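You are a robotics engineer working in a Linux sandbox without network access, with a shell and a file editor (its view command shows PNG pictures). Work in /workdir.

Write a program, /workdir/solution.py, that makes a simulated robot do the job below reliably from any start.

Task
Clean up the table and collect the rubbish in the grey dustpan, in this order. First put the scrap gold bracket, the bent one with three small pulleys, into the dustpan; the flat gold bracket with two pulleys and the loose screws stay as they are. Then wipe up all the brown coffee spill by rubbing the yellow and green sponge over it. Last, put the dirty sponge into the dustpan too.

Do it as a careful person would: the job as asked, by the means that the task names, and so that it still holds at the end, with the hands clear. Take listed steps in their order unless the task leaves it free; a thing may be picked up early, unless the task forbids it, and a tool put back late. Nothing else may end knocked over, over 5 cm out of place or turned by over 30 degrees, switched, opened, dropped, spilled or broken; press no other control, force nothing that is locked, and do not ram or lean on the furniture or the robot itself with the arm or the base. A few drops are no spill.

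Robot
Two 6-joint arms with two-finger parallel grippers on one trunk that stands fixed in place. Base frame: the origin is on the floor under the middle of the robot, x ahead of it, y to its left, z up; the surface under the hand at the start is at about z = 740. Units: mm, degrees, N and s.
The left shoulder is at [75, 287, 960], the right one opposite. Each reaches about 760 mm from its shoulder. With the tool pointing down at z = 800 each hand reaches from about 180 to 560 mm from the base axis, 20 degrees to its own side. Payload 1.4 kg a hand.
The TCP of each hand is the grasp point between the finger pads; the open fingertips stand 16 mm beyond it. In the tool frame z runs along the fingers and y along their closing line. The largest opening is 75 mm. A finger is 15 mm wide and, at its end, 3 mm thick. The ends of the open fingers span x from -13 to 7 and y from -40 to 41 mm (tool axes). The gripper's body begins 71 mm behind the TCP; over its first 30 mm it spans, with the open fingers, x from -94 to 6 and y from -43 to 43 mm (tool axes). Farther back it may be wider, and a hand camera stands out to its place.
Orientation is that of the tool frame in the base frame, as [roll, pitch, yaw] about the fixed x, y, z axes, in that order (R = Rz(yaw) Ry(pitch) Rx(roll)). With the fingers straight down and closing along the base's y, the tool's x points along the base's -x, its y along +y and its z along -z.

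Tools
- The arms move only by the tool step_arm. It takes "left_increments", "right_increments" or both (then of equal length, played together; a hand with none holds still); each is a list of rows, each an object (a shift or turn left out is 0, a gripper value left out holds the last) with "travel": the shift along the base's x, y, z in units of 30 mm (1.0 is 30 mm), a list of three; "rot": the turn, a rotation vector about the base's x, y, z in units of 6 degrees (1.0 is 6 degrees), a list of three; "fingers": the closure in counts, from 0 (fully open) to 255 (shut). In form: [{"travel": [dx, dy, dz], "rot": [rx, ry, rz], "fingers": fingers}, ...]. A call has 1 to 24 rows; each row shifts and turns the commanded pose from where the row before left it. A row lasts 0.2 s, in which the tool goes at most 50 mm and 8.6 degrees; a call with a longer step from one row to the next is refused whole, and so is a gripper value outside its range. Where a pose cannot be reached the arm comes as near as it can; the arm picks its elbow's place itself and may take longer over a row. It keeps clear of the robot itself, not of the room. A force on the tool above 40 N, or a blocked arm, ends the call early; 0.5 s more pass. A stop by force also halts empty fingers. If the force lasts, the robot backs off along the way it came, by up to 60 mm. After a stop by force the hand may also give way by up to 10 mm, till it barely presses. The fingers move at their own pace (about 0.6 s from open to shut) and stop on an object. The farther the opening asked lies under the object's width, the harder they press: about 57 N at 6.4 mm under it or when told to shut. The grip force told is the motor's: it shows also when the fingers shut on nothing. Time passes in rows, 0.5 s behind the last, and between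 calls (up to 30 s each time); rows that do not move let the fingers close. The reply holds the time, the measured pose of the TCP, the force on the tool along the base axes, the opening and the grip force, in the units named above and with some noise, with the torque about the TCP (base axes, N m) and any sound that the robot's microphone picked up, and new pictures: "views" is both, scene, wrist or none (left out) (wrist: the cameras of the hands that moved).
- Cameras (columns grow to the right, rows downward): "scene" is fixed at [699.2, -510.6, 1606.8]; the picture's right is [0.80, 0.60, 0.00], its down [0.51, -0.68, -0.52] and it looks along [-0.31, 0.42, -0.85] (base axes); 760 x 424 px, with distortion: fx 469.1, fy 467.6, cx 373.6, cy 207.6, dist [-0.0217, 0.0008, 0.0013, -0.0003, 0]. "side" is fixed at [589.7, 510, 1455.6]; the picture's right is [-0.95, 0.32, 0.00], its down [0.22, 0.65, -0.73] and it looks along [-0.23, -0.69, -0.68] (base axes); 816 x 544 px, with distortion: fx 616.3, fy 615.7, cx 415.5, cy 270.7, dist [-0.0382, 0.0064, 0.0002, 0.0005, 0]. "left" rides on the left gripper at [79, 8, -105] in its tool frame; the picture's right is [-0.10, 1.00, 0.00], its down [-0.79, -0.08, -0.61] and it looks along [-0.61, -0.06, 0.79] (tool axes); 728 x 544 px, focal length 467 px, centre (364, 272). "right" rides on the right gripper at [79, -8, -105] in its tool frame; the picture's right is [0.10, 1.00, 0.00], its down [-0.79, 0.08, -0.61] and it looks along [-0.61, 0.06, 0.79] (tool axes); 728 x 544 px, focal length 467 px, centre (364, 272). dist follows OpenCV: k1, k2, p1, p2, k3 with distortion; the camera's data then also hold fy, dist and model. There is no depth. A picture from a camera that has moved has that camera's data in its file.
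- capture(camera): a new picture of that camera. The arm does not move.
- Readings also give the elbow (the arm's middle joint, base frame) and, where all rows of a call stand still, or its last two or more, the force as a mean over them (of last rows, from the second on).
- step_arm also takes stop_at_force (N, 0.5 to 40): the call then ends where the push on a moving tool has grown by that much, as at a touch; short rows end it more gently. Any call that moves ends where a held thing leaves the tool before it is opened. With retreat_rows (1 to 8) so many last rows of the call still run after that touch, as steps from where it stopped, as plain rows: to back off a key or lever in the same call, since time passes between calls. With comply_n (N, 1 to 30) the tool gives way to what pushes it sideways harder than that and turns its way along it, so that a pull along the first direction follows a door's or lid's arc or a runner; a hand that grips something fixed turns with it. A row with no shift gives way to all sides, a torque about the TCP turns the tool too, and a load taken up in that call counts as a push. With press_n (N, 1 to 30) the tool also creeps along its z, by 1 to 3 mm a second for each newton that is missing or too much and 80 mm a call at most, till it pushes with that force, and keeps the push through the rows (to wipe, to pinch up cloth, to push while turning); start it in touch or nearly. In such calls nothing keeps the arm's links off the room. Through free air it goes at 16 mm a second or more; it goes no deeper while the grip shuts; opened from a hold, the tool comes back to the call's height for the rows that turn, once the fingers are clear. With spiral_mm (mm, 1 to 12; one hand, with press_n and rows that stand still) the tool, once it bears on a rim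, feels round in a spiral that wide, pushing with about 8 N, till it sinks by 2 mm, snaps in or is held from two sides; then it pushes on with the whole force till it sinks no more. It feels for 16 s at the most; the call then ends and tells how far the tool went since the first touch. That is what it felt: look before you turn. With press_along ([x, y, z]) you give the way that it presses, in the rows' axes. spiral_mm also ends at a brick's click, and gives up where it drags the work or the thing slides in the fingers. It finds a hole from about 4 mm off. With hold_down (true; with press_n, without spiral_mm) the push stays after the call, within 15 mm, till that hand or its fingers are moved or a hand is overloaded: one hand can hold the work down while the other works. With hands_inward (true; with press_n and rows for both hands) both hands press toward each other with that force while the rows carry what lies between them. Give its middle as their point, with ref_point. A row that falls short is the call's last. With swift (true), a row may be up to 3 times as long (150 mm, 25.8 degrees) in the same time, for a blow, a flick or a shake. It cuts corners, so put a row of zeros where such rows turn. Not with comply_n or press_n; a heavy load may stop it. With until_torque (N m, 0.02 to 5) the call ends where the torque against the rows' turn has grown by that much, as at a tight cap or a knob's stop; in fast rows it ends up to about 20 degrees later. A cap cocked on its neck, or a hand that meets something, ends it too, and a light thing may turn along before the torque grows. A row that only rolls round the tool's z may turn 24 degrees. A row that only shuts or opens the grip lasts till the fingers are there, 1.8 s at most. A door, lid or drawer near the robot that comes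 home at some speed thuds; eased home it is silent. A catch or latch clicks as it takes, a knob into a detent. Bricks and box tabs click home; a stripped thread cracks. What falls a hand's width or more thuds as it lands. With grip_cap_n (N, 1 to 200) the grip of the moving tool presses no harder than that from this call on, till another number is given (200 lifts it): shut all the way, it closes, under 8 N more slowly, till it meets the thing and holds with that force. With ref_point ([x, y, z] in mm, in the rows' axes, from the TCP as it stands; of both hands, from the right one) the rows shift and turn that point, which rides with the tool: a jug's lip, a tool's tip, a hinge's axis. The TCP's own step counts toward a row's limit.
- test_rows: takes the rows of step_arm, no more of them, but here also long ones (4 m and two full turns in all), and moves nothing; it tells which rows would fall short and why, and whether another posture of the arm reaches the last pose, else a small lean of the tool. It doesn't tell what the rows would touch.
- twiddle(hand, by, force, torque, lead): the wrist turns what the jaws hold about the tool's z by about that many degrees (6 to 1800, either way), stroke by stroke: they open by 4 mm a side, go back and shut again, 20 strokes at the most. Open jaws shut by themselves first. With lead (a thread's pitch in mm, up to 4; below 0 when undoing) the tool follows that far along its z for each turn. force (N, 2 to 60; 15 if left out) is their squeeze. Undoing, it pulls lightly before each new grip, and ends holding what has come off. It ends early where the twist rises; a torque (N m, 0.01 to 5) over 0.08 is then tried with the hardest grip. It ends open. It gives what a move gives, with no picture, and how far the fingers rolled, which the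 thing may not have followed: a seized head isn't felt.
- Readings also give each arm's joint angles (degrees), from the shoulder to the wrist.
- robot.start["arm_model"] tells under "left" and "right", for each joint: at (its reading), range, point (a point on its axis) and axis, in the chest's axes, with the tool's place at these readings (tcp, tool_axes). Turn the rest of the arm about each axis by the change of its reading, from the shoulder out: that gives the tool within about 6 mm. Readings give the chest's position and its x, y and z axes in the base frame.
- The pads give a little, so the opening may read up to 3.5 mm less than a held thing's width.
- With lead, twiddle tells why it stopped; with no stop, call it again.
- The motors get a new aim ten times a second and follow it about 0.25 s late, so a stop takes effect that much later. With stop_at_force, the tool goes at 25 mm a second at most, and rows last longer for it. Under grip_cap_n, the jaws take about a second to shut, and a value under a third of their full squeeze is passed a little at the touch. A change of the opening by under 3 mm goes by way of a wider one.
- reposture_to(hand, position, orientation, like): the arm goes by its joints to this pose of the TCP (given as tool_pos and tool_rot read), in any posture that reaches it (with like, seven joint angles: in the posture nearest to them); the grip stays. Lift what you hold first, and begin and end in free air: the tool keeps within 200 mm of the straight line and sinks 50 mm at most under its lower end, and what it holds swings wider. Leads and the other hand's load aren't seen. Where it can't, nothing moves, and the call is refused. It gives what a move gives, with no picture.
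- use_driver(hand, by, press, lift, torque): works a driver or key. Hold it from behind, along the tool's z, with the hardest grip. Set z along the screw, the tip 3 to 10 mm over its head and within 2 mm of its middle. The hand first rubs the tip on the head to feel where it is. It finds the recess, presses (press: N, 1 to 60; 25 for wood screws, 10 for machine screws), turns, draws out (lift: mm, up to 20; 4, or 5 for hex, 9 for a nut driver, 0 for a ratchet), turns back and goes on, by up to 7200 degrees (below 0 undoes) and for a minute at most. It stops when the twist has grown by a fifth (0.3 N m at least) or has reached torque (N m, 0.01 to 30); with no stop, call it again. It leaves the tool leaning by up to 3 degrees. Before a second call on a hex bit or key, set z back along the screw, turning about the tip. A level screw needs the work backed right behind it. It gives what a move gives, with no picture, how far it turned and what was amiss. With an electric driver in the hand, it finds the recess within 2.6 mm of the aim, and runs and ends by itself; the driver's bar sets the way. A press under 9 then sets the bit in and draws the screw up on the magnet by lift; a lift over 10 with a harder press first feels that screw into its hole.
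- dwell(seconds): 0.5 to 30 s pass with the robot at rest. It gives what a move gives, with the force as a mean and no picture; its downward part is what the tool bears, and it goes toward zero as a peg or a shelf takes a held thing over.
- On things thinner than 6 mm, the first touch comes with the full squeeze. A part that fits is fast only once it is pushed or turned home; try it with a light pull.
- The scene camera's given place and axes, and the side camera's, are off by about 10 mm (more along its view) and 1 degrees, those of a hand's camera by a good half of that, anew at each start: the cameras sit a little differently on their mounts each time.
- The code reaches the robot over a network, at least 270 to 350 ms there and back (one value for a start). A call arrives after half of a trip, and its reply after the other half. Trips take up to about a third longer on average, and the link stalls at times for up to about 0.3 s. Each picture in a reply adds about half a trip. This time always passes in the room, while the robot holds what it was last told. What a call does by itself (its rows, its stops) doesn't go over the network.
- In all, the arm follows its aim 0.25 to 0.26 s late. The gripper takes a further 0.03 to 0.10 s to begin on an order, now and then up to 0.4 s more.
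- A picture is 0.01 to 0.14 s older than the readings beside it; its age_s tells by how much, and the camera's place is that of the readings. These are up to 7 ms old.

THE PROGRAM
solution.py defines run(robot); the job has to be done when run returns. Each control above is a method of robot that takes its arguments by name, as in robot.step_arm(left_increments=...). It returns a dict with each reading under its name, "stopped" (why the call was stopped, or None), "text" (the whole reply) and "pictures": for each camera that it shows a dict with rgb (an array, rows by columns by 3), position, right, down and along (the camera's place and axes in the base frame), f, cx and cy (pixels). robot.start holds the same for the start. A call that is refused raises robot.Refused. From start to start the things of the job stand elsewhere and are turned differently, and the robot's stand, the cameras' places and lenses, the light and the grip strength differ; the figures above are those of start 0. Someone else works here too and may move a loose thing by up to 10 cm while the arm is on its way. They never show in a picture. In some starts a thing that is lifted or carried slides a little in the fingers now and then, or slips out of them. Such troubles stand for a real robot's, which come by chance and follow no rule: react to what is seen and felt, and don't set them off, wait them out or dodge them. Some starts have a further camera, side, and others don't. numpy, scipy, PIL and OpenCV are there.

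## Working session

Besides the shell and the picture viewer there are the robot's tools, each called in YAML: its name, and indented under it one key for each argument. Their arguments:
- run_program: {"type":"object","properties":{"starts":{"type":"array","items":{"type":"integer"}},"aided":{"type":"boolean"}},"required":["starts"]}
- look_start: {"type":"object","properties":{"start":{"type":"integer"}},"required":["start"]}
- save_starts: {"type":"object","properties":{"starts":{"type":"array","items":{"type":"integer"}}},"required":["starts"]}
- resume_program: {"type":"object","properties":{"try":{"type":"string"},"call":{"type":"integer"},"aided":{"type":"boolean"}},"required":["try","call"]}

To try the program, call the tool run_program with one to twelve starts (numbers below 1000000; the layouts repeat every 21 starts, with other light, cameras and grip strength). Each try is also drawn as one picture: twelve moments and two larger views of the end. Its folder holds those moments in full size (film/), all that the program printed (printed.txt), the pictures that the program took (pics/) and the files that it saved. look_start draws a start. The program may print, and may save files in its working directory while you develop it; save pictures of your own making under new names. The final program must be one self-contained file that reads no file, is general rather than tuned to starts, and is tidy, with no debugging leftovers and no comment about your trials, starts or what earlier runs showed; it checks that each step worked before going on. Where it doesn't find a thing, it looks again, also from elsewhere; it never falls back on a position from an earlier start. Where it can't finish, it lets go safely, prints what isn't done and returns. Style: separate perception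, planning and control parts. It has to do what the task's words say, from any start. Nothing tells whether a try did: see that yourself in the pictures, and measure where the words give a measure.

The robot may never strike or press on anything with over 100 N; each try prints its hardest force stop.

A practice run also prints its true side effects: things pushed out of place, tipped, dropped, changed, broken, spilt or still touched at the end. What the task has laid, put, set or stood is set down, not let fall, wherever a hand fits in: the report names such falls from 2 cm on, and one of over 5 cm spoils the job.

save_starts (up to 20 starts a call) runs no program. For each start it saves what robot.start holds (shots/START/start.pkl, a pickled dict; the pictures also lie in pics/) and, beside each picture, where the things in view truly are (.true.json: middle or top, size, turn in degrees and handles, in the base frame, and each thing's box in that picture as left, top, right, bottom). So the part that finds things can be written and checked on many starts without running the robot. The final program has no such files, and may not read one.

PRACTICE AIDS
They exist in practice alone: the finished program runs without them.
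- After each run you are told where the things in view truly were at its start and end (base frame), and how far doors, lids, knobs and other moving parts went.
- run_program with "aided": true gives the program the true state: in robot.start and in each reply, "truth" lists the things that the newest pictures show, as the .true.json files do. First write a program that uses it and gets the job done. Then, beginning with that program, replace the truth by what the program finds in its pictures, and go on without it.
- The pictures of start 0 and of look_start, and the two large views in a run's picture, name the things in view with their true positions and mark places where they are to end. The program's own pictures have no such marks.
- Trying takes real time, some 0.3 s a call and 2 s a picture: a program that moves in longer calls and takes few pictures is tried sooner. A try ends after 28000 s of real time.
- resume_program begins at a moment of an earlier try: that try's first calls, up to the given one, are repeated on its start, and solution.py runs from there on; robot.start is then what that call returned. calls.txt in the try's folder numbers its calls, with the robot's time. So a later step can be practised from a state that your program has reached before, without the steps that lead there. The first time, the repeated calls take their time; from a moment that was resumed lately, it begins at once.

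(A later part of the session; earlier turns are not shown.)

View /workdir/dev/pics/a.png

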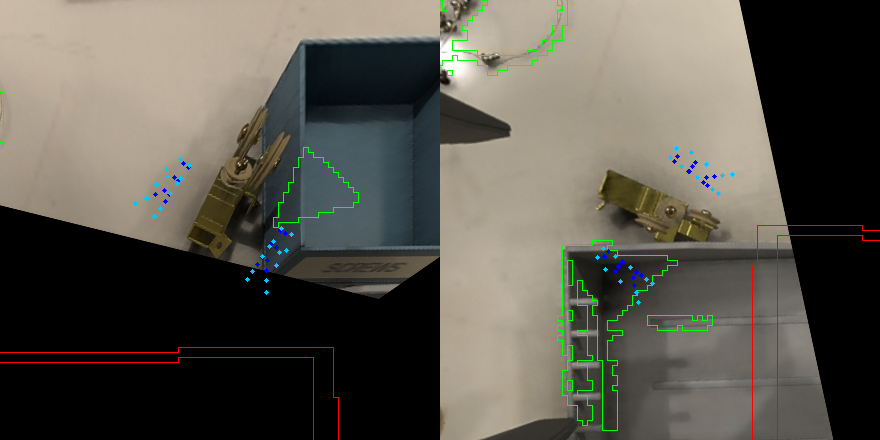

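```bash
cd /workdir/dev; ls; cat build.sh; cat mk.sh; cat drop.py; wc -l p*.py
```

```text
b1.py
b2.py
b3.py
bak
base.py
body.txt
bs.sh
build.sh
c1.py
c2.py
c3.py
camerr.py
dbg.py
drop.py
e1.py
e2.py
e3.py
e4.py
e5.py
e6.py
e7.py
e8.py
ed.py
f1.py
f2.py
f3.py
g1.py
g10.py
g11.py
g12.py
g13.py
g14.py
g15.py
g16.py
g17.py
g18.py
g19.py
g2.py
g20.py
g21.py
g3.py
g4.py
g5.py
g6.py
g7.py
g8.py
g9.py
lib.py
mk.sh
mm.py
mock.py
mont.py
mw.sh
nt.sh
overview.py
p0.py
p1.py
p2.py
p3.py
pan.py
pics
rp.py
s1.py
s2.py
s3.py
sight.pkl
sp.py
t.py
t2.py
t3.py
t4.py
t5.py
t6.py
t7.py
tr.sh
trace.txt
v.py
v1.py
v2.py
v3.py
w.py
z.py
#!/bin/bash
cd /workdir/dev
if [ "$1" = final ]; then cat p0.py p1.py p2.py p3.py | grep -v '#D$' > ../solution.py
else cat p0.py p1.py p2.py p3.py dbg.py > ../solution.py; fi
if [ "$1" = bracket ]; then cat >> ../solution.py <<'P'
def _only(self):
    print(self.persist(self.survey), self.persist(lambda: self.put_in_pan(BRACKET)))
Cleanup.run = _only
P
fi
python -m py_compile ../solution.py && wc -l ../solution.py
#!/bin/bash
cd /workdir/dev; printf '%s\n' "$@" | OMP_NUM_THREADS=1 xargs -P2 -I{} sh -c 'python mock.py {} 2>&1 | uniq | cut -c1-150 | sed "s/Done: the bracket.*/DONE/" | tr "\n" "|" > /tmp/mk_{}.txt; echo >> /tmp/mk_{}.txt'; for a in "$@"; do cat /tmp/mk_$a.txt; done
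rm -rf /tmp/mock*
_sa = _Robot.step_arm; _F = {}; _DR = {'B': 1, 'S': 1}; _CN = {'B': 0, 'S': 0}
def _step(s, **k):
    key = next(x for x in k if x.endswith('_increments')); h = key.split('_')[0]; rows = k[key]
    for r in rows:
        if 'fingers' in r: _F[h] = r['fingers']
    o = s.last; kind = 'B' if o[h + '_width'] < 33 else 'S'
    rng = np.random.default_rng(int(np.asarray(s.start['pictures']['scene']['rgb']).sum()))
    nth = {'B': 1, 'S': rng.integers(1, 4)}; share = rng.uniform(0.05, 0.8)
    if o[h + '_grip_force'] > 5 and o[h + '_width'] > 5 and o[h + '_tool_pos'][2] > 790 and len(rows) >= 6:
        _CN[kind] += 1
        if _DR[kind] and _CN[kind] >= nth[kind]:
            _DR[kind] -= 1; n = max(1, int(len(rows) * share))
            s.r.step_arm(**{key: rows[:n] + [{'fingers': 0}, {}, {}]})
            r = dict(_sa(s, **{key: [{'fingers': _F[h]}, {}, {}, {}, {}, {}]}, views='both')); r['stopped'] = 'the held thing left the tool'
            print('DROP', kind, r[h + '_tool_pos'], _TRUTH[_NAMES['bracket' if kind == 'B' else 'sponge']]['centre']); note('DROP')
            return r
    return _sa(s, **k)
_Robot.step_arm = _step
  323 p0.py
  481 p1.py
  356 p2.py
  632 p3.py
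   33 pan.py
 1825 total
```

```bash
cd /workdir/dev; cat p0.py p1.py
```

```text
"""Cleans up a workbench with a two-armed robot.

The bent three-pulley bracket goes into the dustpan, the coffee is rubbed up with the sponge, and
the sponge follows the bracket. Units are mm, degrees and N, in the robot's base frame.
"""
from contextlib import suppress
from dataclasses import dataclass, replace
from typing import Callable

import cv2
import numpy as np
from scipy.ndimage import maximum_filter1d
from scipy.optimize import least_squares, minimize
from scipy.spatial.transform import Rotation

TABLE_Z = 740.0
WORK_LOW, WORK_HIGH = np.array([220.0, -640.0]), np.array([790.0, 520.0])
UP = np.array([0.0, 0.0, 1.0])
LEVEL = np.array([1.0, 1.0, 0.0])

# The arm's links, and places on the hand in tool axes.
SHOULDER_OFFSET, UPPER_ARM, FOREARM, WRIST_LINK = 20.0, 264.0, 252.3, 74.0
FINGERS_DOWN = np.diag([-1.0, 1.0, -1.0])
WRIST = np.array([-44.3, 0.0, -166.0])
WRIST_MOTORS = np.array([[0.0, 0.0, -WRIST_LINK], [0.0, 0.0, 0.0], [-70.0, 0.0, 0.0]])
CAMERA = np.array([79.0, 0.0, -105.0])
PAD_MIDDLE = np.array([-4.0, 0.0, 4.0])
# The edges of a finger's pad: outward normal and distance from the TCP.
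PAD_EDGES = np.array([[1, 0, 0, 7.5], [0, 0, 1, 16], [-0.81, 0, 0.585, 19.1]])
OPEN_FINGERTIPS = np.array([[8.0, -40.0, 16.0], [8.0, 40.0, 16.0]])
FULL_OPENING = 75.0
# Cuts through a finger: z, least x, greatest x, thickness.
FINGER_CUTS = np.array([[-64, -92, 9, 28], [-46, -92, 9, 26], [-20, -38, 8, 15], [16, -12, 7, 3]])

SPONGE_SIZE = (94.0, 64.0, 32.0)
SPONGE_CORNER = 7.5
BRACKET_SIZE = (56.0, 28.0, 27.0)
# The bent bracket's outline is wider than this, the flat one's slimmer.
BENT_WIDTH = 21.0
# Its sheet metal as ranges of x, y and z: first the square tube at one end, then that tube's lug.
BRACKET_BOXES = (((0, 25), (3, 11.5), (0, 13.5)), ((24, 27), (4, 11), (13, 20)),
                 ((-11, -3), (3, 4), (0, 21)), ((-11, -3), (3, 11), (21, 22)),
                 ((-27, 0), (3, 4), (7, 14)), ((-26, -16), (-8, 3), (7, 8)),
                 ((-3, 8), (-13, 3), (12, 13)), ((-12, 0), (-2, 3), (1, 13)))
BRACKET_PULLEYS = ((-1, -9, 16), (-21, -5, 4))
PULLEY_RADIUS, TUBE_WIDTH = 7.2, 8.5
# The tilts and rolls in which it can come to rest.
BRACKET_RESTS = ((0, 0), (0, -90), (8, 167), (10, 54))
CLUTTER_HEIGHT = 22.0

# The dustpan in its own axes: x runs from the handle to the lip, z up from the table.
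PAN_FRONT, PAN_LIP, PAN_SLOPE, PAN_BACK, PAN_HANDLE = 171.0, 129.0, 8.0, -43.0, -171.0
PAN_HALF_WIDTH, PAN_HANDLE_HALF_WIDTH = 121.0, 12.0
PAN_FLOOR, PAN_WALL, PAN_HANDLE_BOTTOM, PAN_HANDLE_TOP = 3.0, 55.0, 41.0, 64.0

# Leaning fingers skid outward on the bench; going this last stretch straight down makes up for it.
PLUMB_STRETCH = 10.0
PINCH_STEP = 5.0
RANGE_DOUBT = 3.0
PULLEY_CLEARANCE = 4.0
SNAG_GAP = 22.0
HOVER_CLEARANCE = 20.0
TRAVEL_CLEARANCE = 25.0
LIFT_HEIGHT = 72.0
WIPE_OVERLAP = 16.0
# The gap left to the dustpan's handle; it narrows with each pass that leaves coffee under it.
HANDLE_GAPS = (18.0, 8.0, -2.0, -12.0, -20.0)
# How far under the table's surface the soft arm is aimed while it rubs.
WIPE_DEPTH = 12.0
PINCH_FORCE, GRIP_FORCE = 6.0, 25.0
ROWS_PER_CALL = 24
ATTEMPTS = 8


# --------------------------------------------------------------------------------------------------
# Geometry
# --------------------------------------------------------------------------------------------------

def turn(axes, angles):
    """Rotation matrices for angles about moving axes, such as "ZXY"."""
    return Rotation.from_euler(axes, angles, degrees=True).as_matrix()


def turn_by(vector):
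    return Rotation.from_rotvec(vector, degrees=True).as_matrix()


def heading(yaw):
    return np.array([np.cos(np.radians(yaw)), np.sin(np.radians(yaw)), 0.0])


def bearing(offset):
    return np.degrees(np.arctan2(offset[..., 1], offset[..., 0]))


def apart(a, b):
    """The distance between places as seen from above."""
    return np.linalg.norm(np.asarray(a)[..., :2] - np.asarray(b)[..., :2], axis=-1)


def nearest(things, place):
    return min(things, key=lambda thing: apart(thing.centre, place), default=None)


def skew(a, b):
    """The signed angle between two lines, given by their directions."""
    return (a - b + 90) % 180 - 90


def at_height(point, z):
    return np.array([point[0], point[1], z], float)


def combinations(*values):
    return np.stack(np.meshgrid(*values, indexing="ij"), -1).reshape(-1, len(values)).astype(float)


def in_work_area(point):
    return bool(np.all(point[:2] > WORK_LOW) and np.all(point[:2] < WORK_HIGH))


def flat_area(points):
    return cv2.contourArea(np.float32(points[:, :2]))


def flat_hull(points):
    return points[cv2.convexHull(np.float32(points[:, :2]), returnPoints=False)[:, 0]]


def widened(corners, margin):
    """The corners of a convex part that has grown sideways by a margin."""
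    rim = np.array([margin * heading(yaw) for yaw in range(0, 360, 45)])
    return np.vstack(corners + rim[:, None]) if margin else corners


class Grid:
    """A top-down raster of a part of the table: rows run along x, columns along y."""

    def __init__(self, low, high, cell):
        self.low, self.cell = np.asarray(low, float), cell
        self.shape = tuple(np.ceil((high - self.low) / cell).astype(int))
        self.xy = self.low + cell * np.moveaxis(np.indices(self.shape), 0, -1)

    def points(self, z=TABLE_Z):
        return np.dstack([self.xy, np.full(self.shape, z)])

    def filled(self, outline):
        corners = np.rint((outline[:, :2] - self.low) / self.cell)[:, ::-1].astype(np.int32, "C")
        return cv2.fillConvexPoly(np.zeros(self.shape, np.uint8), corners, 1) > 0

    def sample(self, layer, points):
        index = np.rint((points[..., :2] - self.low) / self.cell).astype(int)
        index = np.clip(index, 0, np.array(self.shape) - 1)
        return layer[index[..., 0], index[..., 1]]


BENCH = Grid(WORK_LOW, WORK_HIGH, 2.5)


@dataclass
class Pose:
    """A pose of the tool, or a stack of them."""

    position: np.ndarray
    rotation: np.ndarray

    def __getitem__(self, index):
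        return Pose(self.position[index], self.rotation[index])

    def shifted(self, shift):
        return Pose(self.position + shift, self.rotation)

    def turned(self, rotation, about):
        return Pose(about + rotation @ (self.position - about), rotation @ self.rotation)

    def drawn_back(self, height):
        """Moved back along the fingers until it stands that much higher."""
        return self.shifted(self.rotation[..., 2] * height / self.rotation[..., 2:, 2])

    def to_base(self, points):
        return self.position[..., None, :] + points @ np.swapaxes(self.rotation, -1, -2)

    def to_tool(self, points):
        return (points - self.position) @ self.rotation

    def pad_depth(self, points):
        """How far points lie within the outline of the finger pads; negative outside."""
        local = (points - self.position[..., None, :]) @ self.rotation
        return np.min(PAD_EDGES[:, 3] - local @ PAD_EDGES[:, :3].T, axis=-1)

    def tip_rise(self, travel):
        """How far the lower fingertip rises while slanted fingers close by that much."""
        return np.abs(self.rotation[..., 2:, 1]) * travel / 2 * UP

    def centring_shift(self, point):
        """The level shift that brings a point midway between the fingers."""
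        closing = self.rotation[..., 1]
        beside = np.sum(closing * (point - self.position), axis=-1, keepdims=True)
        return closing * LEVEL * beside / (1 - closing[..., 2:] ** 2)

    def way_to(self, other):
        """The shift and the rotation vector that lead to another pose."""
        rotation = Rotation.from_matrix(other.rotation @ self.rotation.T)
        return other.position - self.position, rotation.as_rotvec(degrees=True)


@dataclass
class Thing:
    """An upright box round something seen; yaw is the direction of its length.

    Where more is known of it, shape holds its convex parts in the box's axes.
    """

    centre: np.ndarray
    yaw: float
    size: tuple
    whole: bool = True
    shape: tuple = ()

    def parts(self):
        axes = turn("Z", self.yaw)
        return [self.centre + part @ axes.T for part in self.shape]

    def points(self, count=2):
        unit = combinations(*[np.linspace(-0.5, 0.5, count)] * 2, [-0.5, 0.5])
        return self.centre + (unit * self.size) @ turn("Z", self.yaw).T

    def inside(self, points):
        """How far places lie within its outline; negative outside."""
        local = (points - self.centre) @ turn("Z", self.yaw)
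        return np.min(np.array(self.size[:2]) / 2 - np.abs(local[..., :2]), axis=-1)


@dataclass
class Spill:
    centre: np.ndarray
    outline: np.ndarray
    dirt: np.ndarray  # places that are still to be wiped

    @classmethod
    def around(cls, points):
        outline = flat_hull(points)
        moments = cv2.moments(np.float32(outline[:, :2]))
        middle = np.array([moments["m10"], moments["m01"]]) / moments["m00"]
        return cls(at_height(middle, TABLE_Z), outline, BENCH.points()[BENCH.filled(outline)])

    def surroundings(self, radius):
        return Grid(self.centre[:2] - radius, self.centre[:2] + radius + 0.5, 1.0)


@dataclass
class Dustpan:
    origin: np.ndarray
    yaw: float

    @classmethod
    def at(cls, x, y, yaw):
        return cls(np.array([x, y, TABLE_Z]), yaw)

    def to_base(self, points):
        return self.origin + np.asarray(points, float) @ turn("Z", self.yaw).T

    def to_own(self, points):
        return (points - self.origin) @ turn("Z", self.yaw)

    def holds(self, point):
        x, y, _ = self.to_own(point)
        return PAN_BACK < x < PAN_LIP and abs(y) < PAN_HALF_WIDTH

    def stands_like(self, other):
        return apart(self.parts()[0], other.parts()[0]).mean() < 20

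    def parts(self, margin=0.0):
        """The corners of its body, its handle and its lip, widened by a margin."""
        sides = (-PAN_HALF_WIDTH, PAN_HALF_WIDTH)
        profile = ((PAN_FRONT, 0), (PAN_SLOPE, PAN_WALL), (PAN_BACK, PAN_WALL), (PAN_BACK, 0))
        body = [(x, y, z) for x, z in profile for y in sides]
        ends = ((PAN_BACK, PAN_HANDLE_BOTTOM + 7), (PAN_HANDLE, PAN_HANDLE_TOP - 7))
        handle = [(x, y * PAN_HANDLE_HALF_WIDTH, z + rise)
                  for x, z in ends for y, rise in ((-1, 0), (1, 0), (0, -7), (0, 7))]
        lip = [(x, y, 1) for x in (PAN_LIP, PAN_FRONT) for y in sides]
        return [widened(self.to_base(part), margin) for part in (body, handle, lip)]

    def parts_before(self, place, eye):
        """Those of its parts that stand near the line of sight to a place."""
        line = np.linspace(place, eye, 12)[3:, :2]
        return [part for part in self.parts(margin=5)
                if max(cv2.pointPolygonTest(np.float32(flat_hull(part)[:, :2]), tuple(point), True)
                       for point in line) > -15]

    def heights(self, points, with_handle=True):
        """How far its walls and its handle rise over the table at these places."""
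        own = self.to_own(points)
        x, y = own[..., 0], np.abs(own[..., 1])
        body = (x > PAN_BACK) & (x < PAN_FRONT) & (y < PAN_HALF_WIDTH)
        side = np.interp(x, [PAN_SLOPE, PAN_FRONT], [PAN_WALL, PAN_FLOOR])
        handle = (x > PAN_HANDLE) & (x <= PAN_BACK) & (y < PAN_HANDLE_HALF_WIDTH) & with_handle
        parts = [handle, body & (x < PAN_BACK + 12), body & (y > PAN_HALF_WIDTH - 5), body]
        return np.select(parts, [PAN_HANDLE_TOP, PAN_WALL, side, PAN_FLOOR])


def finger_points(opening, side):
    """Points on the faces of one finger, in tool axes."""
    points = []
    for z in (16, 8, 0, -10, -20, -33, -46, -64):
        least, most, thickness = (np.interp(z, FINGER_CUTS[:, 0], cut) for cut in FINGER_CUTS.T[1:])
        across = np.linspace(least, most, 2 + int((most - least) / 14))
        points.append(combinations(across, side * (opening / 2 + np.array([0, thickness])), [z]))
    return np.vstack(points)


def hand_parts(opening):
    """Points on the two fingers, the gripper's body, the wrist and the camera, in tool axes."""
    body = combinations(np.linspace(-94, 8, 4), np.linspace(-66, 66, 5), [-62, -85])
    wrist = combinations([-85, -10], [-40, 40], [-85, -240])
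    camera = np.vstack([combinations([72, 100], [-22, 0, 22], [-100, -128]), [[20, 0, -130]]])
    return [finger_points(opening, -1), finger_points(opening, 1), body, wrist, camera]


def hand_points(opening):
    return np.vstack(hand_parts(opening))


# --------------------------------------------------------------------------------------------------
# Perception
# --------------------------------------------------------------------------------------------------

def disc(radius):
    size = 2 * max(1, int(round(radius))) + 1
    return cv2.getStructuringElement(cv2.MORPH_ELLIPSE, (size, size))


def opened(mask, radius):
    return cv2.morphologyEx(np.uint8(mask), cv2.MORPH_OPEN, disc(radius))


def closed(mask, radius):
    return cv2.morphologyEx(np.uint8(mask), cv2.MORPH_CLOSE, disc(radius))


def grown(mask, radius):
    return cv2.dilate(np.uint8(mask), disc(radius)) > 0


def picture_axes(picture):
    return np.column_stack([picture["right"], picture["down"], picture["along"]])


class View:
    """A picture with its camera's place, and its colours measured against the table's own."""

    def __init__(self, picture, origin, axes, white=None):
        self.origin, self.axes = np.asarray(origin, float), axes
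        self.focal = np.array([picture["f"], picture.get("fy", picture["f"])])
        self.middle = np.array([picture["cx"], picture["cy"]]) - 0.5
        self.radial = np.asarray(picture.get("dist", (0.0, 0.0)), float)[:2]
        rgb = cv2.GaussianBlur(np.asarray(picture["rgb"], np.float32), (0, 0), 0.8)
        self.visible = np.zeros(rgb.shape[:2], np.uint8)
        self.visible[1:-1, 1:-1] = 1
        table = self._table_colour(rgb)
        self.white = table / table.mean() if white is None else white
        logs = np.log(rgb / self.white + 6).astype(np.float32)
        self.red = logs[..., 0] - logs[..., 1]
        self.yellow = logs[..., 1] - logs[..., 2]
        self.warm = self.red + self.yellow
        self.light = (rgb.mean(axis=2) / table.mean()).astype(np.float32)

    def _table_colour(self, rgb):
        grid = Grid(WORK_LOW, WORK_HIGH, 6.0)
        colours = self.top_down(rgb, grid)[self.top_down(self.visible, grid) > 0]
        if len(colours) < 100:
            colours = rgb[::8, ::8].reshape(-1, 3)
        light = colours.sum(axis=1)
        return np.median(colours[light >= np.median(light)], axis=0) + 1e-3

    def _stretch(self, flat):
        squared = np.minimum(np.sum(flat ** 2, axis=-1, keepdims=True), 2.0)
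        return 1 + self.radial[0] * squared + self.radial[1] * squared ** 2

    def project(self, points):
        local = (np.asarray(points, float) - self.origin) @ self.axes
        flat = local[..., :2] / np.maximum(local[..., 2:], 5.0)
        return flat * self._stretch(flat) * self.focal + self.middle
< truncated lines 384-504 >
...ay(size[:2]) / 2 - corner

    def misfit(pose):
        x, y, yaw, swell = pose
        beyond = np.abs((levels - [x, y, 0]) @ turn("Z", yaw))[..., :2] - core
        distance = np.linalg.norm(np.maximum(beyond, 0), axis=-1) + np.minimum(beyond.max(-1), 0)
        return np.append(distance.min(axis=0) - corner - swell, [swell / 2] * (len(pixels) // 4))

    x, y, _ = levels[4].mean(axis=0)
    best = min((least_squares(misfit, [x, y, yaw, 0.0], loss="soft_l1", max_nfev=30)
                for yaw in yaws), key=lambda fit: fit.cost)
    sponge = Thing(at_height(best.x, TABLE_Z + size[2] / 2), best.x[2], size)
    return sponge, float(np.mean(np.minimum(np.abs(best.fun), 20)))


def find_sponges(view, last=None):
    """Patches with the sponge's colours and shape, lying flat or on a long side; best first."""
    green, yellow = view.green(), view.gold() & (view.yellow > 0.3)
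    length, width, height = SPONGE_SIZE
    yaws = (0.0, 45.0, 90.0, 135.0) if last is None else (last.yaw,)
    found = []
    for outline, true in view.outlines(opened(closed(green | yellow, 2), 2)):
        points = view.to_plane(outline, TABLE_Z + height / 2)
        middle = points.mean(axis=0)
        if not in_work_area(middle) or not 2500 < flat_area(points) < 25000 or true.sum() < 20:
            continue
        pad = opened(view.filled(outline) & green, 1) > 0
        # The scouring pad's green is a bluish one, though less so in deep shade.
        most_yellow = -view.red[pad] * np.interp(view.light[pad], [0.2, 0.3], [1.1, 0.85])
        if pad.any() and np.mean(view.yellow[pad] < most_yellow) < 0.5:
            continue
        pixels = outline[true][::max(1, true.sum() // 120)]
        flat = fit_sponge(view, pixels, SPONGE_SIZE, SPONGE_CORNER, yaws)
        on_edge = fit_sponge(view, pixels, (length, height, width), 2.0, yaws)
        stands_on_edge = last.size != SPONGE_SIZE if last else on_edge[1] < 0.5 * flat[1]
        sponge, misfit = on_edge if stands_on_edge else flat
        mottling = np.std(np.log(view.light[pad])) if pad.any() else 0.2
        if misfit < 6.0:
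            found.append((misfit + 10 * mottling, replace(sponge, whole=true.mean() > 0.6)))
    return [sponge for _, sponge in sorted(found, key=lambda pair: pair[0])]


def bracket_shape(rest):
    """The bent bracket's parts as it rests in one way, counted from the middle of its box."""
    wheel = np.array([PULLEY_RADIUS * heading(yaw) + z * UP
                      for yaw in range(0, 360, 45) for z in (-2, 2)])
    parts = [combinations(*box) for box in BRACKET_BOXES] + [wheel + hub for hub in BRACKET_PULLEYS]
    parts = [part @ turn("YX", rest).T for part in parts]
    low, high = np.vstack(parts).min(axis=0), np.vstack(parts).max(axis=0)
    return tuple(part - at_height((low + high) / 2, low[2] + BRACKET_SIZE[2] / 2) for part in parts)


def fit_bracket(view, guesses, steps):
    """Matches the bracket's silhouette to what is yellow, by steps in yaw, x, y and perhaps z."""
    yellow = np.float32(np.interp(view.yellow, [0.08, 0.24], [-1, 1]) * view.visible)
    simplex = np.vstack([np.zeros(len(steps)), np.diag(steps)])

    def changed(guess, change):
        shift = np.append(change[1:], 0)[:3]
        return replace(guess, centre=guess.centre + shift, yaw=guess.yaw + change[0])

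    def mismatch(change, guess):
        mask = view.silhouette(*changed(guess, change).parts())
        return -cv2.mean(yellow, mask)[0] * cv2.countNonZero(mask)

    def improved(guess):
        fit = minimize(mismatch, simplex[0], args=(guess,), method="Nelder-Mead",
                       options={"initial_simplex": simplex, "xatol": 0.3, "fatol": 20})
        return fit.fun, changed(guess, fit.x)

    _, best = min(map(improved, guesses), key=lambda pair: pair[0])
    return improved(best)[1]


def find_brackets(view, last=None):
    """Gold patches of a bracket's size, glints included; the stoutest first.

    Seen from near by, they get the bent bracket's shape. Given where it was last seen, it is only
    followed from there, in height as well.
    """
    height = BRACKET_SIZE[2]
    gold = view.gold() & (view.light > 0.08)
    if last:
        guesses = [replace(last, centre=last.centre + z * UP) for z in (0, -8, 8)]
        bracket = fit_bracket(view, guesses, [8, 4, 4, 4])
        covered = view.silhouette(*bracket.parts()) & view.visible
        return [bracket] if cv2.mean(np.uint8(gold), covered)[0] > 0.45 else []
    foreign = grown(opened(view.green() | view.coffee(), 1), 3)
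    glints = (view.light > 1.3 * cv2.blur(view.light, (41, 41))) & (view.light > 1.15)
    found = []
    for outline, true in view.outlines(opened(closed(gold | glints & grown(gold, 3), 1), 1)):
        points = view.to_plane(outline, TABLE_Z + height / 2)
        foreign_share = foreign[outline[:, 1], outline[:, 0]].mean()
        if not 280 < flat_area(points) < 3500 or foreign_share > 0.25:
            continue
        ray = view.rays(outline.mean(axis=0))
        centre, yaw, length, width = principal_box(points, 0.75 * height * ray / ray[2])
        dull = view.yellow[view.filled(outline)].mean() < 0.19
        if dull or not in_work_area(centre) or not 35 < length < 120:
            continue
        bracket = Thing(centre, yaw, (length, width, height), true.mean() > 0.9)
        if view.pixel_size(centre) < 1.0:
            guesses = [replace(bracket, yaw=yaw + flip, shape=bracket_shape(rest))
                       for rest in BRACKET_RESTS for flip in (0, 180)]
            bracket = fit_bracket(view, guesses, [12, 4, 4])
        found.append(bracket)
    return sorted(found, key=lambda thing: -thing.size[1])


class PanMatcher:
    """Matches the dustpan's silhouette to what is bluer than the table, and its lip to the dark."""

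    def __init__(self, view):
        self.view, self.known = view, view.visible * ~(view.green() | view.gold())
        warm = cv2.GaussianBlur(view.warm, (0, 0), 1.0)
        grey = np.minimum(np.interp(warm, [-0.3, -0.22, -0.05, -0.02], [-1, 1, 1, -1]),
                          np.interp(view.light, [0.22, 0.4], [-0.5, 1]))
        black = np.minimum(np.interp(warm, [-0.3, -0.2, 0, 0.05], [-1, 2, 2, -1]),
                           np.interp(view.light, [0.38, 0.6], [1.5, -1]))
        self.tones = np.float32([grey, grey, black]) * self.known

    def _agreement(self, pan):
        """The mean agreement and the number of pixels for the body, the handle and the lip."""
        body, handle, lip = (self.view.silhouette(part) & self.known for part in pan.parts())
        masks = cv2.subtract(body, lip), cv2.subtract(handle, body), lip
        return np.array([(cv2.mean(tone, mask)[0], cv2.countNonZero(mask))
                         for tone, mask in zip(self.tones, masks)])

    def _mismatch(self, pose):
        return -self._agreement(Dustpan.at(*pose)).prod(axis=1) @ [1.0, 2.0, 1.0]

    def _fit(self, guesses):
        steps = np.vstack([np.zeros(3), np.diag([15.0, 15.0, 8.0])])
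        fits = (minimize(self._mismatch, guess, method="Nelder-Mead",
                         options={"initial_simplex": guess + steps, "xatol": 0.3, "fatol": 5})
                for guess in guesses)
        return Dustpan.at(*min(fits, key=lambda fit: fit.fun).x)

    def _evidence(self, pan):
        """The share of a dustpan that is in sight, and how well its body and its lip agree."""
        in_sight = self.view.top_down(self.view.visible, BENCH)[pan.heights(BENCH.points()) > 0]
        body, _, lip = self._agreement(pan)[:, 0]
        note("pan", pan.origin, pan.yaw, in_sight.sum(), body, lip)  #D
        return in_sight.sum() / max(in_sight.size, 1), body, lip

    def support(self, pan):
        in_sight, body, lip = self._evidence(pan)
        return in_sight * (body + lip / 2)

    def find(self):
        likeness = self.view.top_down(self.tones[0], BENCH, TABLE_Z + 15).clip(0)
        likeness = cv2.blur(likeness, (79, 79), borderType=cv2.BORDER_CONSTANT)
        middle = BENCH.xy.reshape(-1, 2)[np.argmax(likeness)]
        guesses = [np.append(middle - (PAN_LIP + PAN_BACK) / 2 * heading(yaw)[:2], yaw)
                   for yaw in range(0, 360, 10)]
        pan = self._fit(min(quarter, key=self._mismatch) for quarter in np.array_split(guesses, 4))
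        in_sight, body, lip = self._evidence(pan)
        return [pan] if in_sight > 0.6 and body > 0.35 and lip > 0.3 else []

    def confirms(self, pan):
        """Whether the dustpan, which may be half hidden, appears where it is thought to be."""
        followed = self._fit([np.append(pan.origin[:2], pan.yaw)])
        in_sight, body, _ = self._evidence(followed)
        return in_sight > 0.3 and body > 0.35 and followed.stands_like(pan)


def find_dustpans(*views):
    """The dustpan that agrees best with all the views, if any of them shows one."""
    matchers = [PanMatcher(view) for view in views]
    pans = [pan for matcher in matchers for pan in matcher.find()]
    if not pans:
        return []
    best = max(pans, key=lambda pan: sum(matcher.support(pan) for matcher in matchers))
    alike = [pan.origin for pan in pans if pan.stands_like(best)]
    return [Dustpan(np.mean(alike, axis=0), best.yaw)]


def find_threads(view):
    """A mask of fine lines, such as a cord's, followed from their clear into their faint parts."""
    blue = view.light * np.exp(-view.warm) + 0.1
    contrast = 1 - blue / cv2.morphologyEx(blue, cv2.MORPH_CLOSE, disc(3))
    faint = contrast > 0.02 + 5 * np.median(contrast)
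    _, labels = cv2.connectedComponents(np.uint8(grown(faint, 3)))
    clear_pixels = np.bincount(labels.ravel(), contrast.ravel() > 0.08)
    return (closed(faint, 2) > 0) & (clear_pixels[labels] > 50)


def find_clutter(view, known_parts):
    """Where the bench shows anything but bare table and the known parts, and where it was seen."""
    size = view.pixel_size(view.to_plane(view.middle * [1.0, 0.6]))
    around = cv2.morphologyEx(view.light, cv2.MORPH_CLOSE, disc(np.clip(5 / size, 2, 12)))
    coloured = (np.abs(view.warm) > 0.16) & (view.light < 1.0)
    odd = (view.light < 0.7 * around) | (view.light < 0.3) | coloured | find_threads(view)
    seen = (view.visible > 0) & ~grown(view.silhouette(*known_parts), 3 / size)
    spread = max(1, round(BENCH.cell / size))
    share = cv2.blur(np.float32(odd & seen), (spread, spread))
    return view.top_down(share, BENCH, TABLE_Z + 3) > 0.15, view.top_down(view.visible, BENCH) > 0


def rides_along(before, after, space):
    """Whether a gold thing in that space looks the same to a hand's camera after a move."""
    mask = before.gold() & (before.silhouette(space) > 0)
    details = [(view.light - cv2.blur(view.light, (15, 15)))[mask] for view in (before, after)]
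    note("rides", mask.sum(), np.corrcoef(details)[0, 1] if mask.sum() > 9 else 0)  #D
    return mask.sum() > 1500 and np.corrcoef(details)[0, 1] > 0.62


def find_fingertips(views, expected):
    """The pixels of both open fingertips: the tops of what stays dark in all the views."""
    light = np.max([view.light for view in views], axis=0)
    tips = []
    for column, row in np.int32(expected):
        left, top = column - 70, row - 50
        dark = np.uint8(light[top:top + 150, left:left + 140] < 0.62)
        _, labels, stats, _ = cv2.connectedComponentsWithStats(dark)
        if len(stats) < 2:
            return None
        rows, columns = np.nonzero(labels == 1 + np.argmax(stats[1:, cv2.CC_STAT_AREA]))
        if rows.min() == 0 or np.sum(rows == rows.min() + 12) > 30:
            return None
        tips.append((left + columns[rows < rows.min() + 4].mean(), top + rows.min() - 0.5))
    return np.array(tips)


@dataclass
class Shot:
    """A hand camera's picture with the tool's pose and opening as they were read."""

    picture: dict
    pose: Pose
    opening: float


class HandEye:
    """Corrects an arm's readings for its hand's tilt, shift and sag and its camera's seat."""

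    def __init__(self, shot, shoulder):
        self.mount = shot.pose.to_tool(np.asarray(shot.picture["position"], float))
        self.axes = shot.pose.rotation.T @ picture_axes(shot.picture)
        self.shoulder, self.white = shoulder, None
        self.tilt, self.shift, self.sag = np.zeros(3), np.zeros(3), 0.0

    def _tilted(self, pose, tilt):
        """The pose turned about the wrist, by a rotation vector that swings round with the arm."""
        wrist = pose.position + pose.rotation @ WRIST
        return pose.turned(turn_by(turn("Z", bearing(wrist - self.shoulder)) @ tilt), wrist)

    def corrected(self, pose):
        return self._tilted(pose, self.tilt).shifted(self.shift - self.sag * UP)

    def as_read(self, pose):
        return self._tilted(pose.shifted(self.sag * UP - self.shift), -self.tilt)

    def _camera(self, shot):
        pose = self.corrected(shot.pose)
        return pose.position + pose.rotation @ self.mount, pose.rotation @ self.axes

    def view(self, shot):
        view = View(shot.picture, *self._camera(shot), self.white)
        view.hide(map(self.corrected(shot.pose).to_base, hand_parts(shot.opening)[:3]), 5)
        return view

    def seat_camera(self, shots):
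        """Places the camera on the hand so that the open fingertips appear where they are seen."""
        views = [self.view(shot) for shot in shots]
        self.white = np.median([view.white for view in views], axis=0)
        pose = self.corrected(shots[0].pose)
        tips = find_fingertips(views, views[0].project(pose.to_base(OPEN_FINGERTIPS)))
        note("tips", tips)  #D
        if tips is not None:
            rays = views[0].rays(tips) @ pose.rotation
            rays /= rays[:, 2:]
            depth = np.ptp(OPEN_FINGERTIPS[:, 1]) / np.linalg.norm(rays[1] - rays[0])
            mount = OPEN_FINGERTIPS.mean(axis=0) - depth * rays.mean(axis=0)
            note("mount", mount - self.mount)  #D
            if np.linalg.norm(mount - self.mount) < 25:
                self.mount = mount

    def level(self, shots, spill):
        """Finds the tilt and shift that put the spill at its place in all the shots, if it can."""
        views = [(shot, self.view(shot)) for shot in shots]
        sightings = [(shot, view, view.project(centre)) for shot, view in views
                     if (centre := follow_spill(view, spill)) is not None]
        if len(sightings) < 3:
            return False

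        def places(tilt):
            self.tilt = tilt
            for shot, view, _ in sightings:
                view.origin, view.axes = self._camera(shot)
            return np.array([view.to_plane(pixel) for _, view, pixel in sightings])

        def scatter(tilt):
            return np.append((places(tilt) - places(tilt).mean(axis=0)) / 1.5, tilt / 4.0)

        fit = least_squares(scatter, np.full(3, 0.1))
        self.shift = self.shift + spill.centre - places(fit.x)[-1]
        note("tilt", fit.x, "shift", self.shift, fit.fun[:-3].reshape(-1, 3)[:, :2].ravel() * 2)  #D
        return True
```

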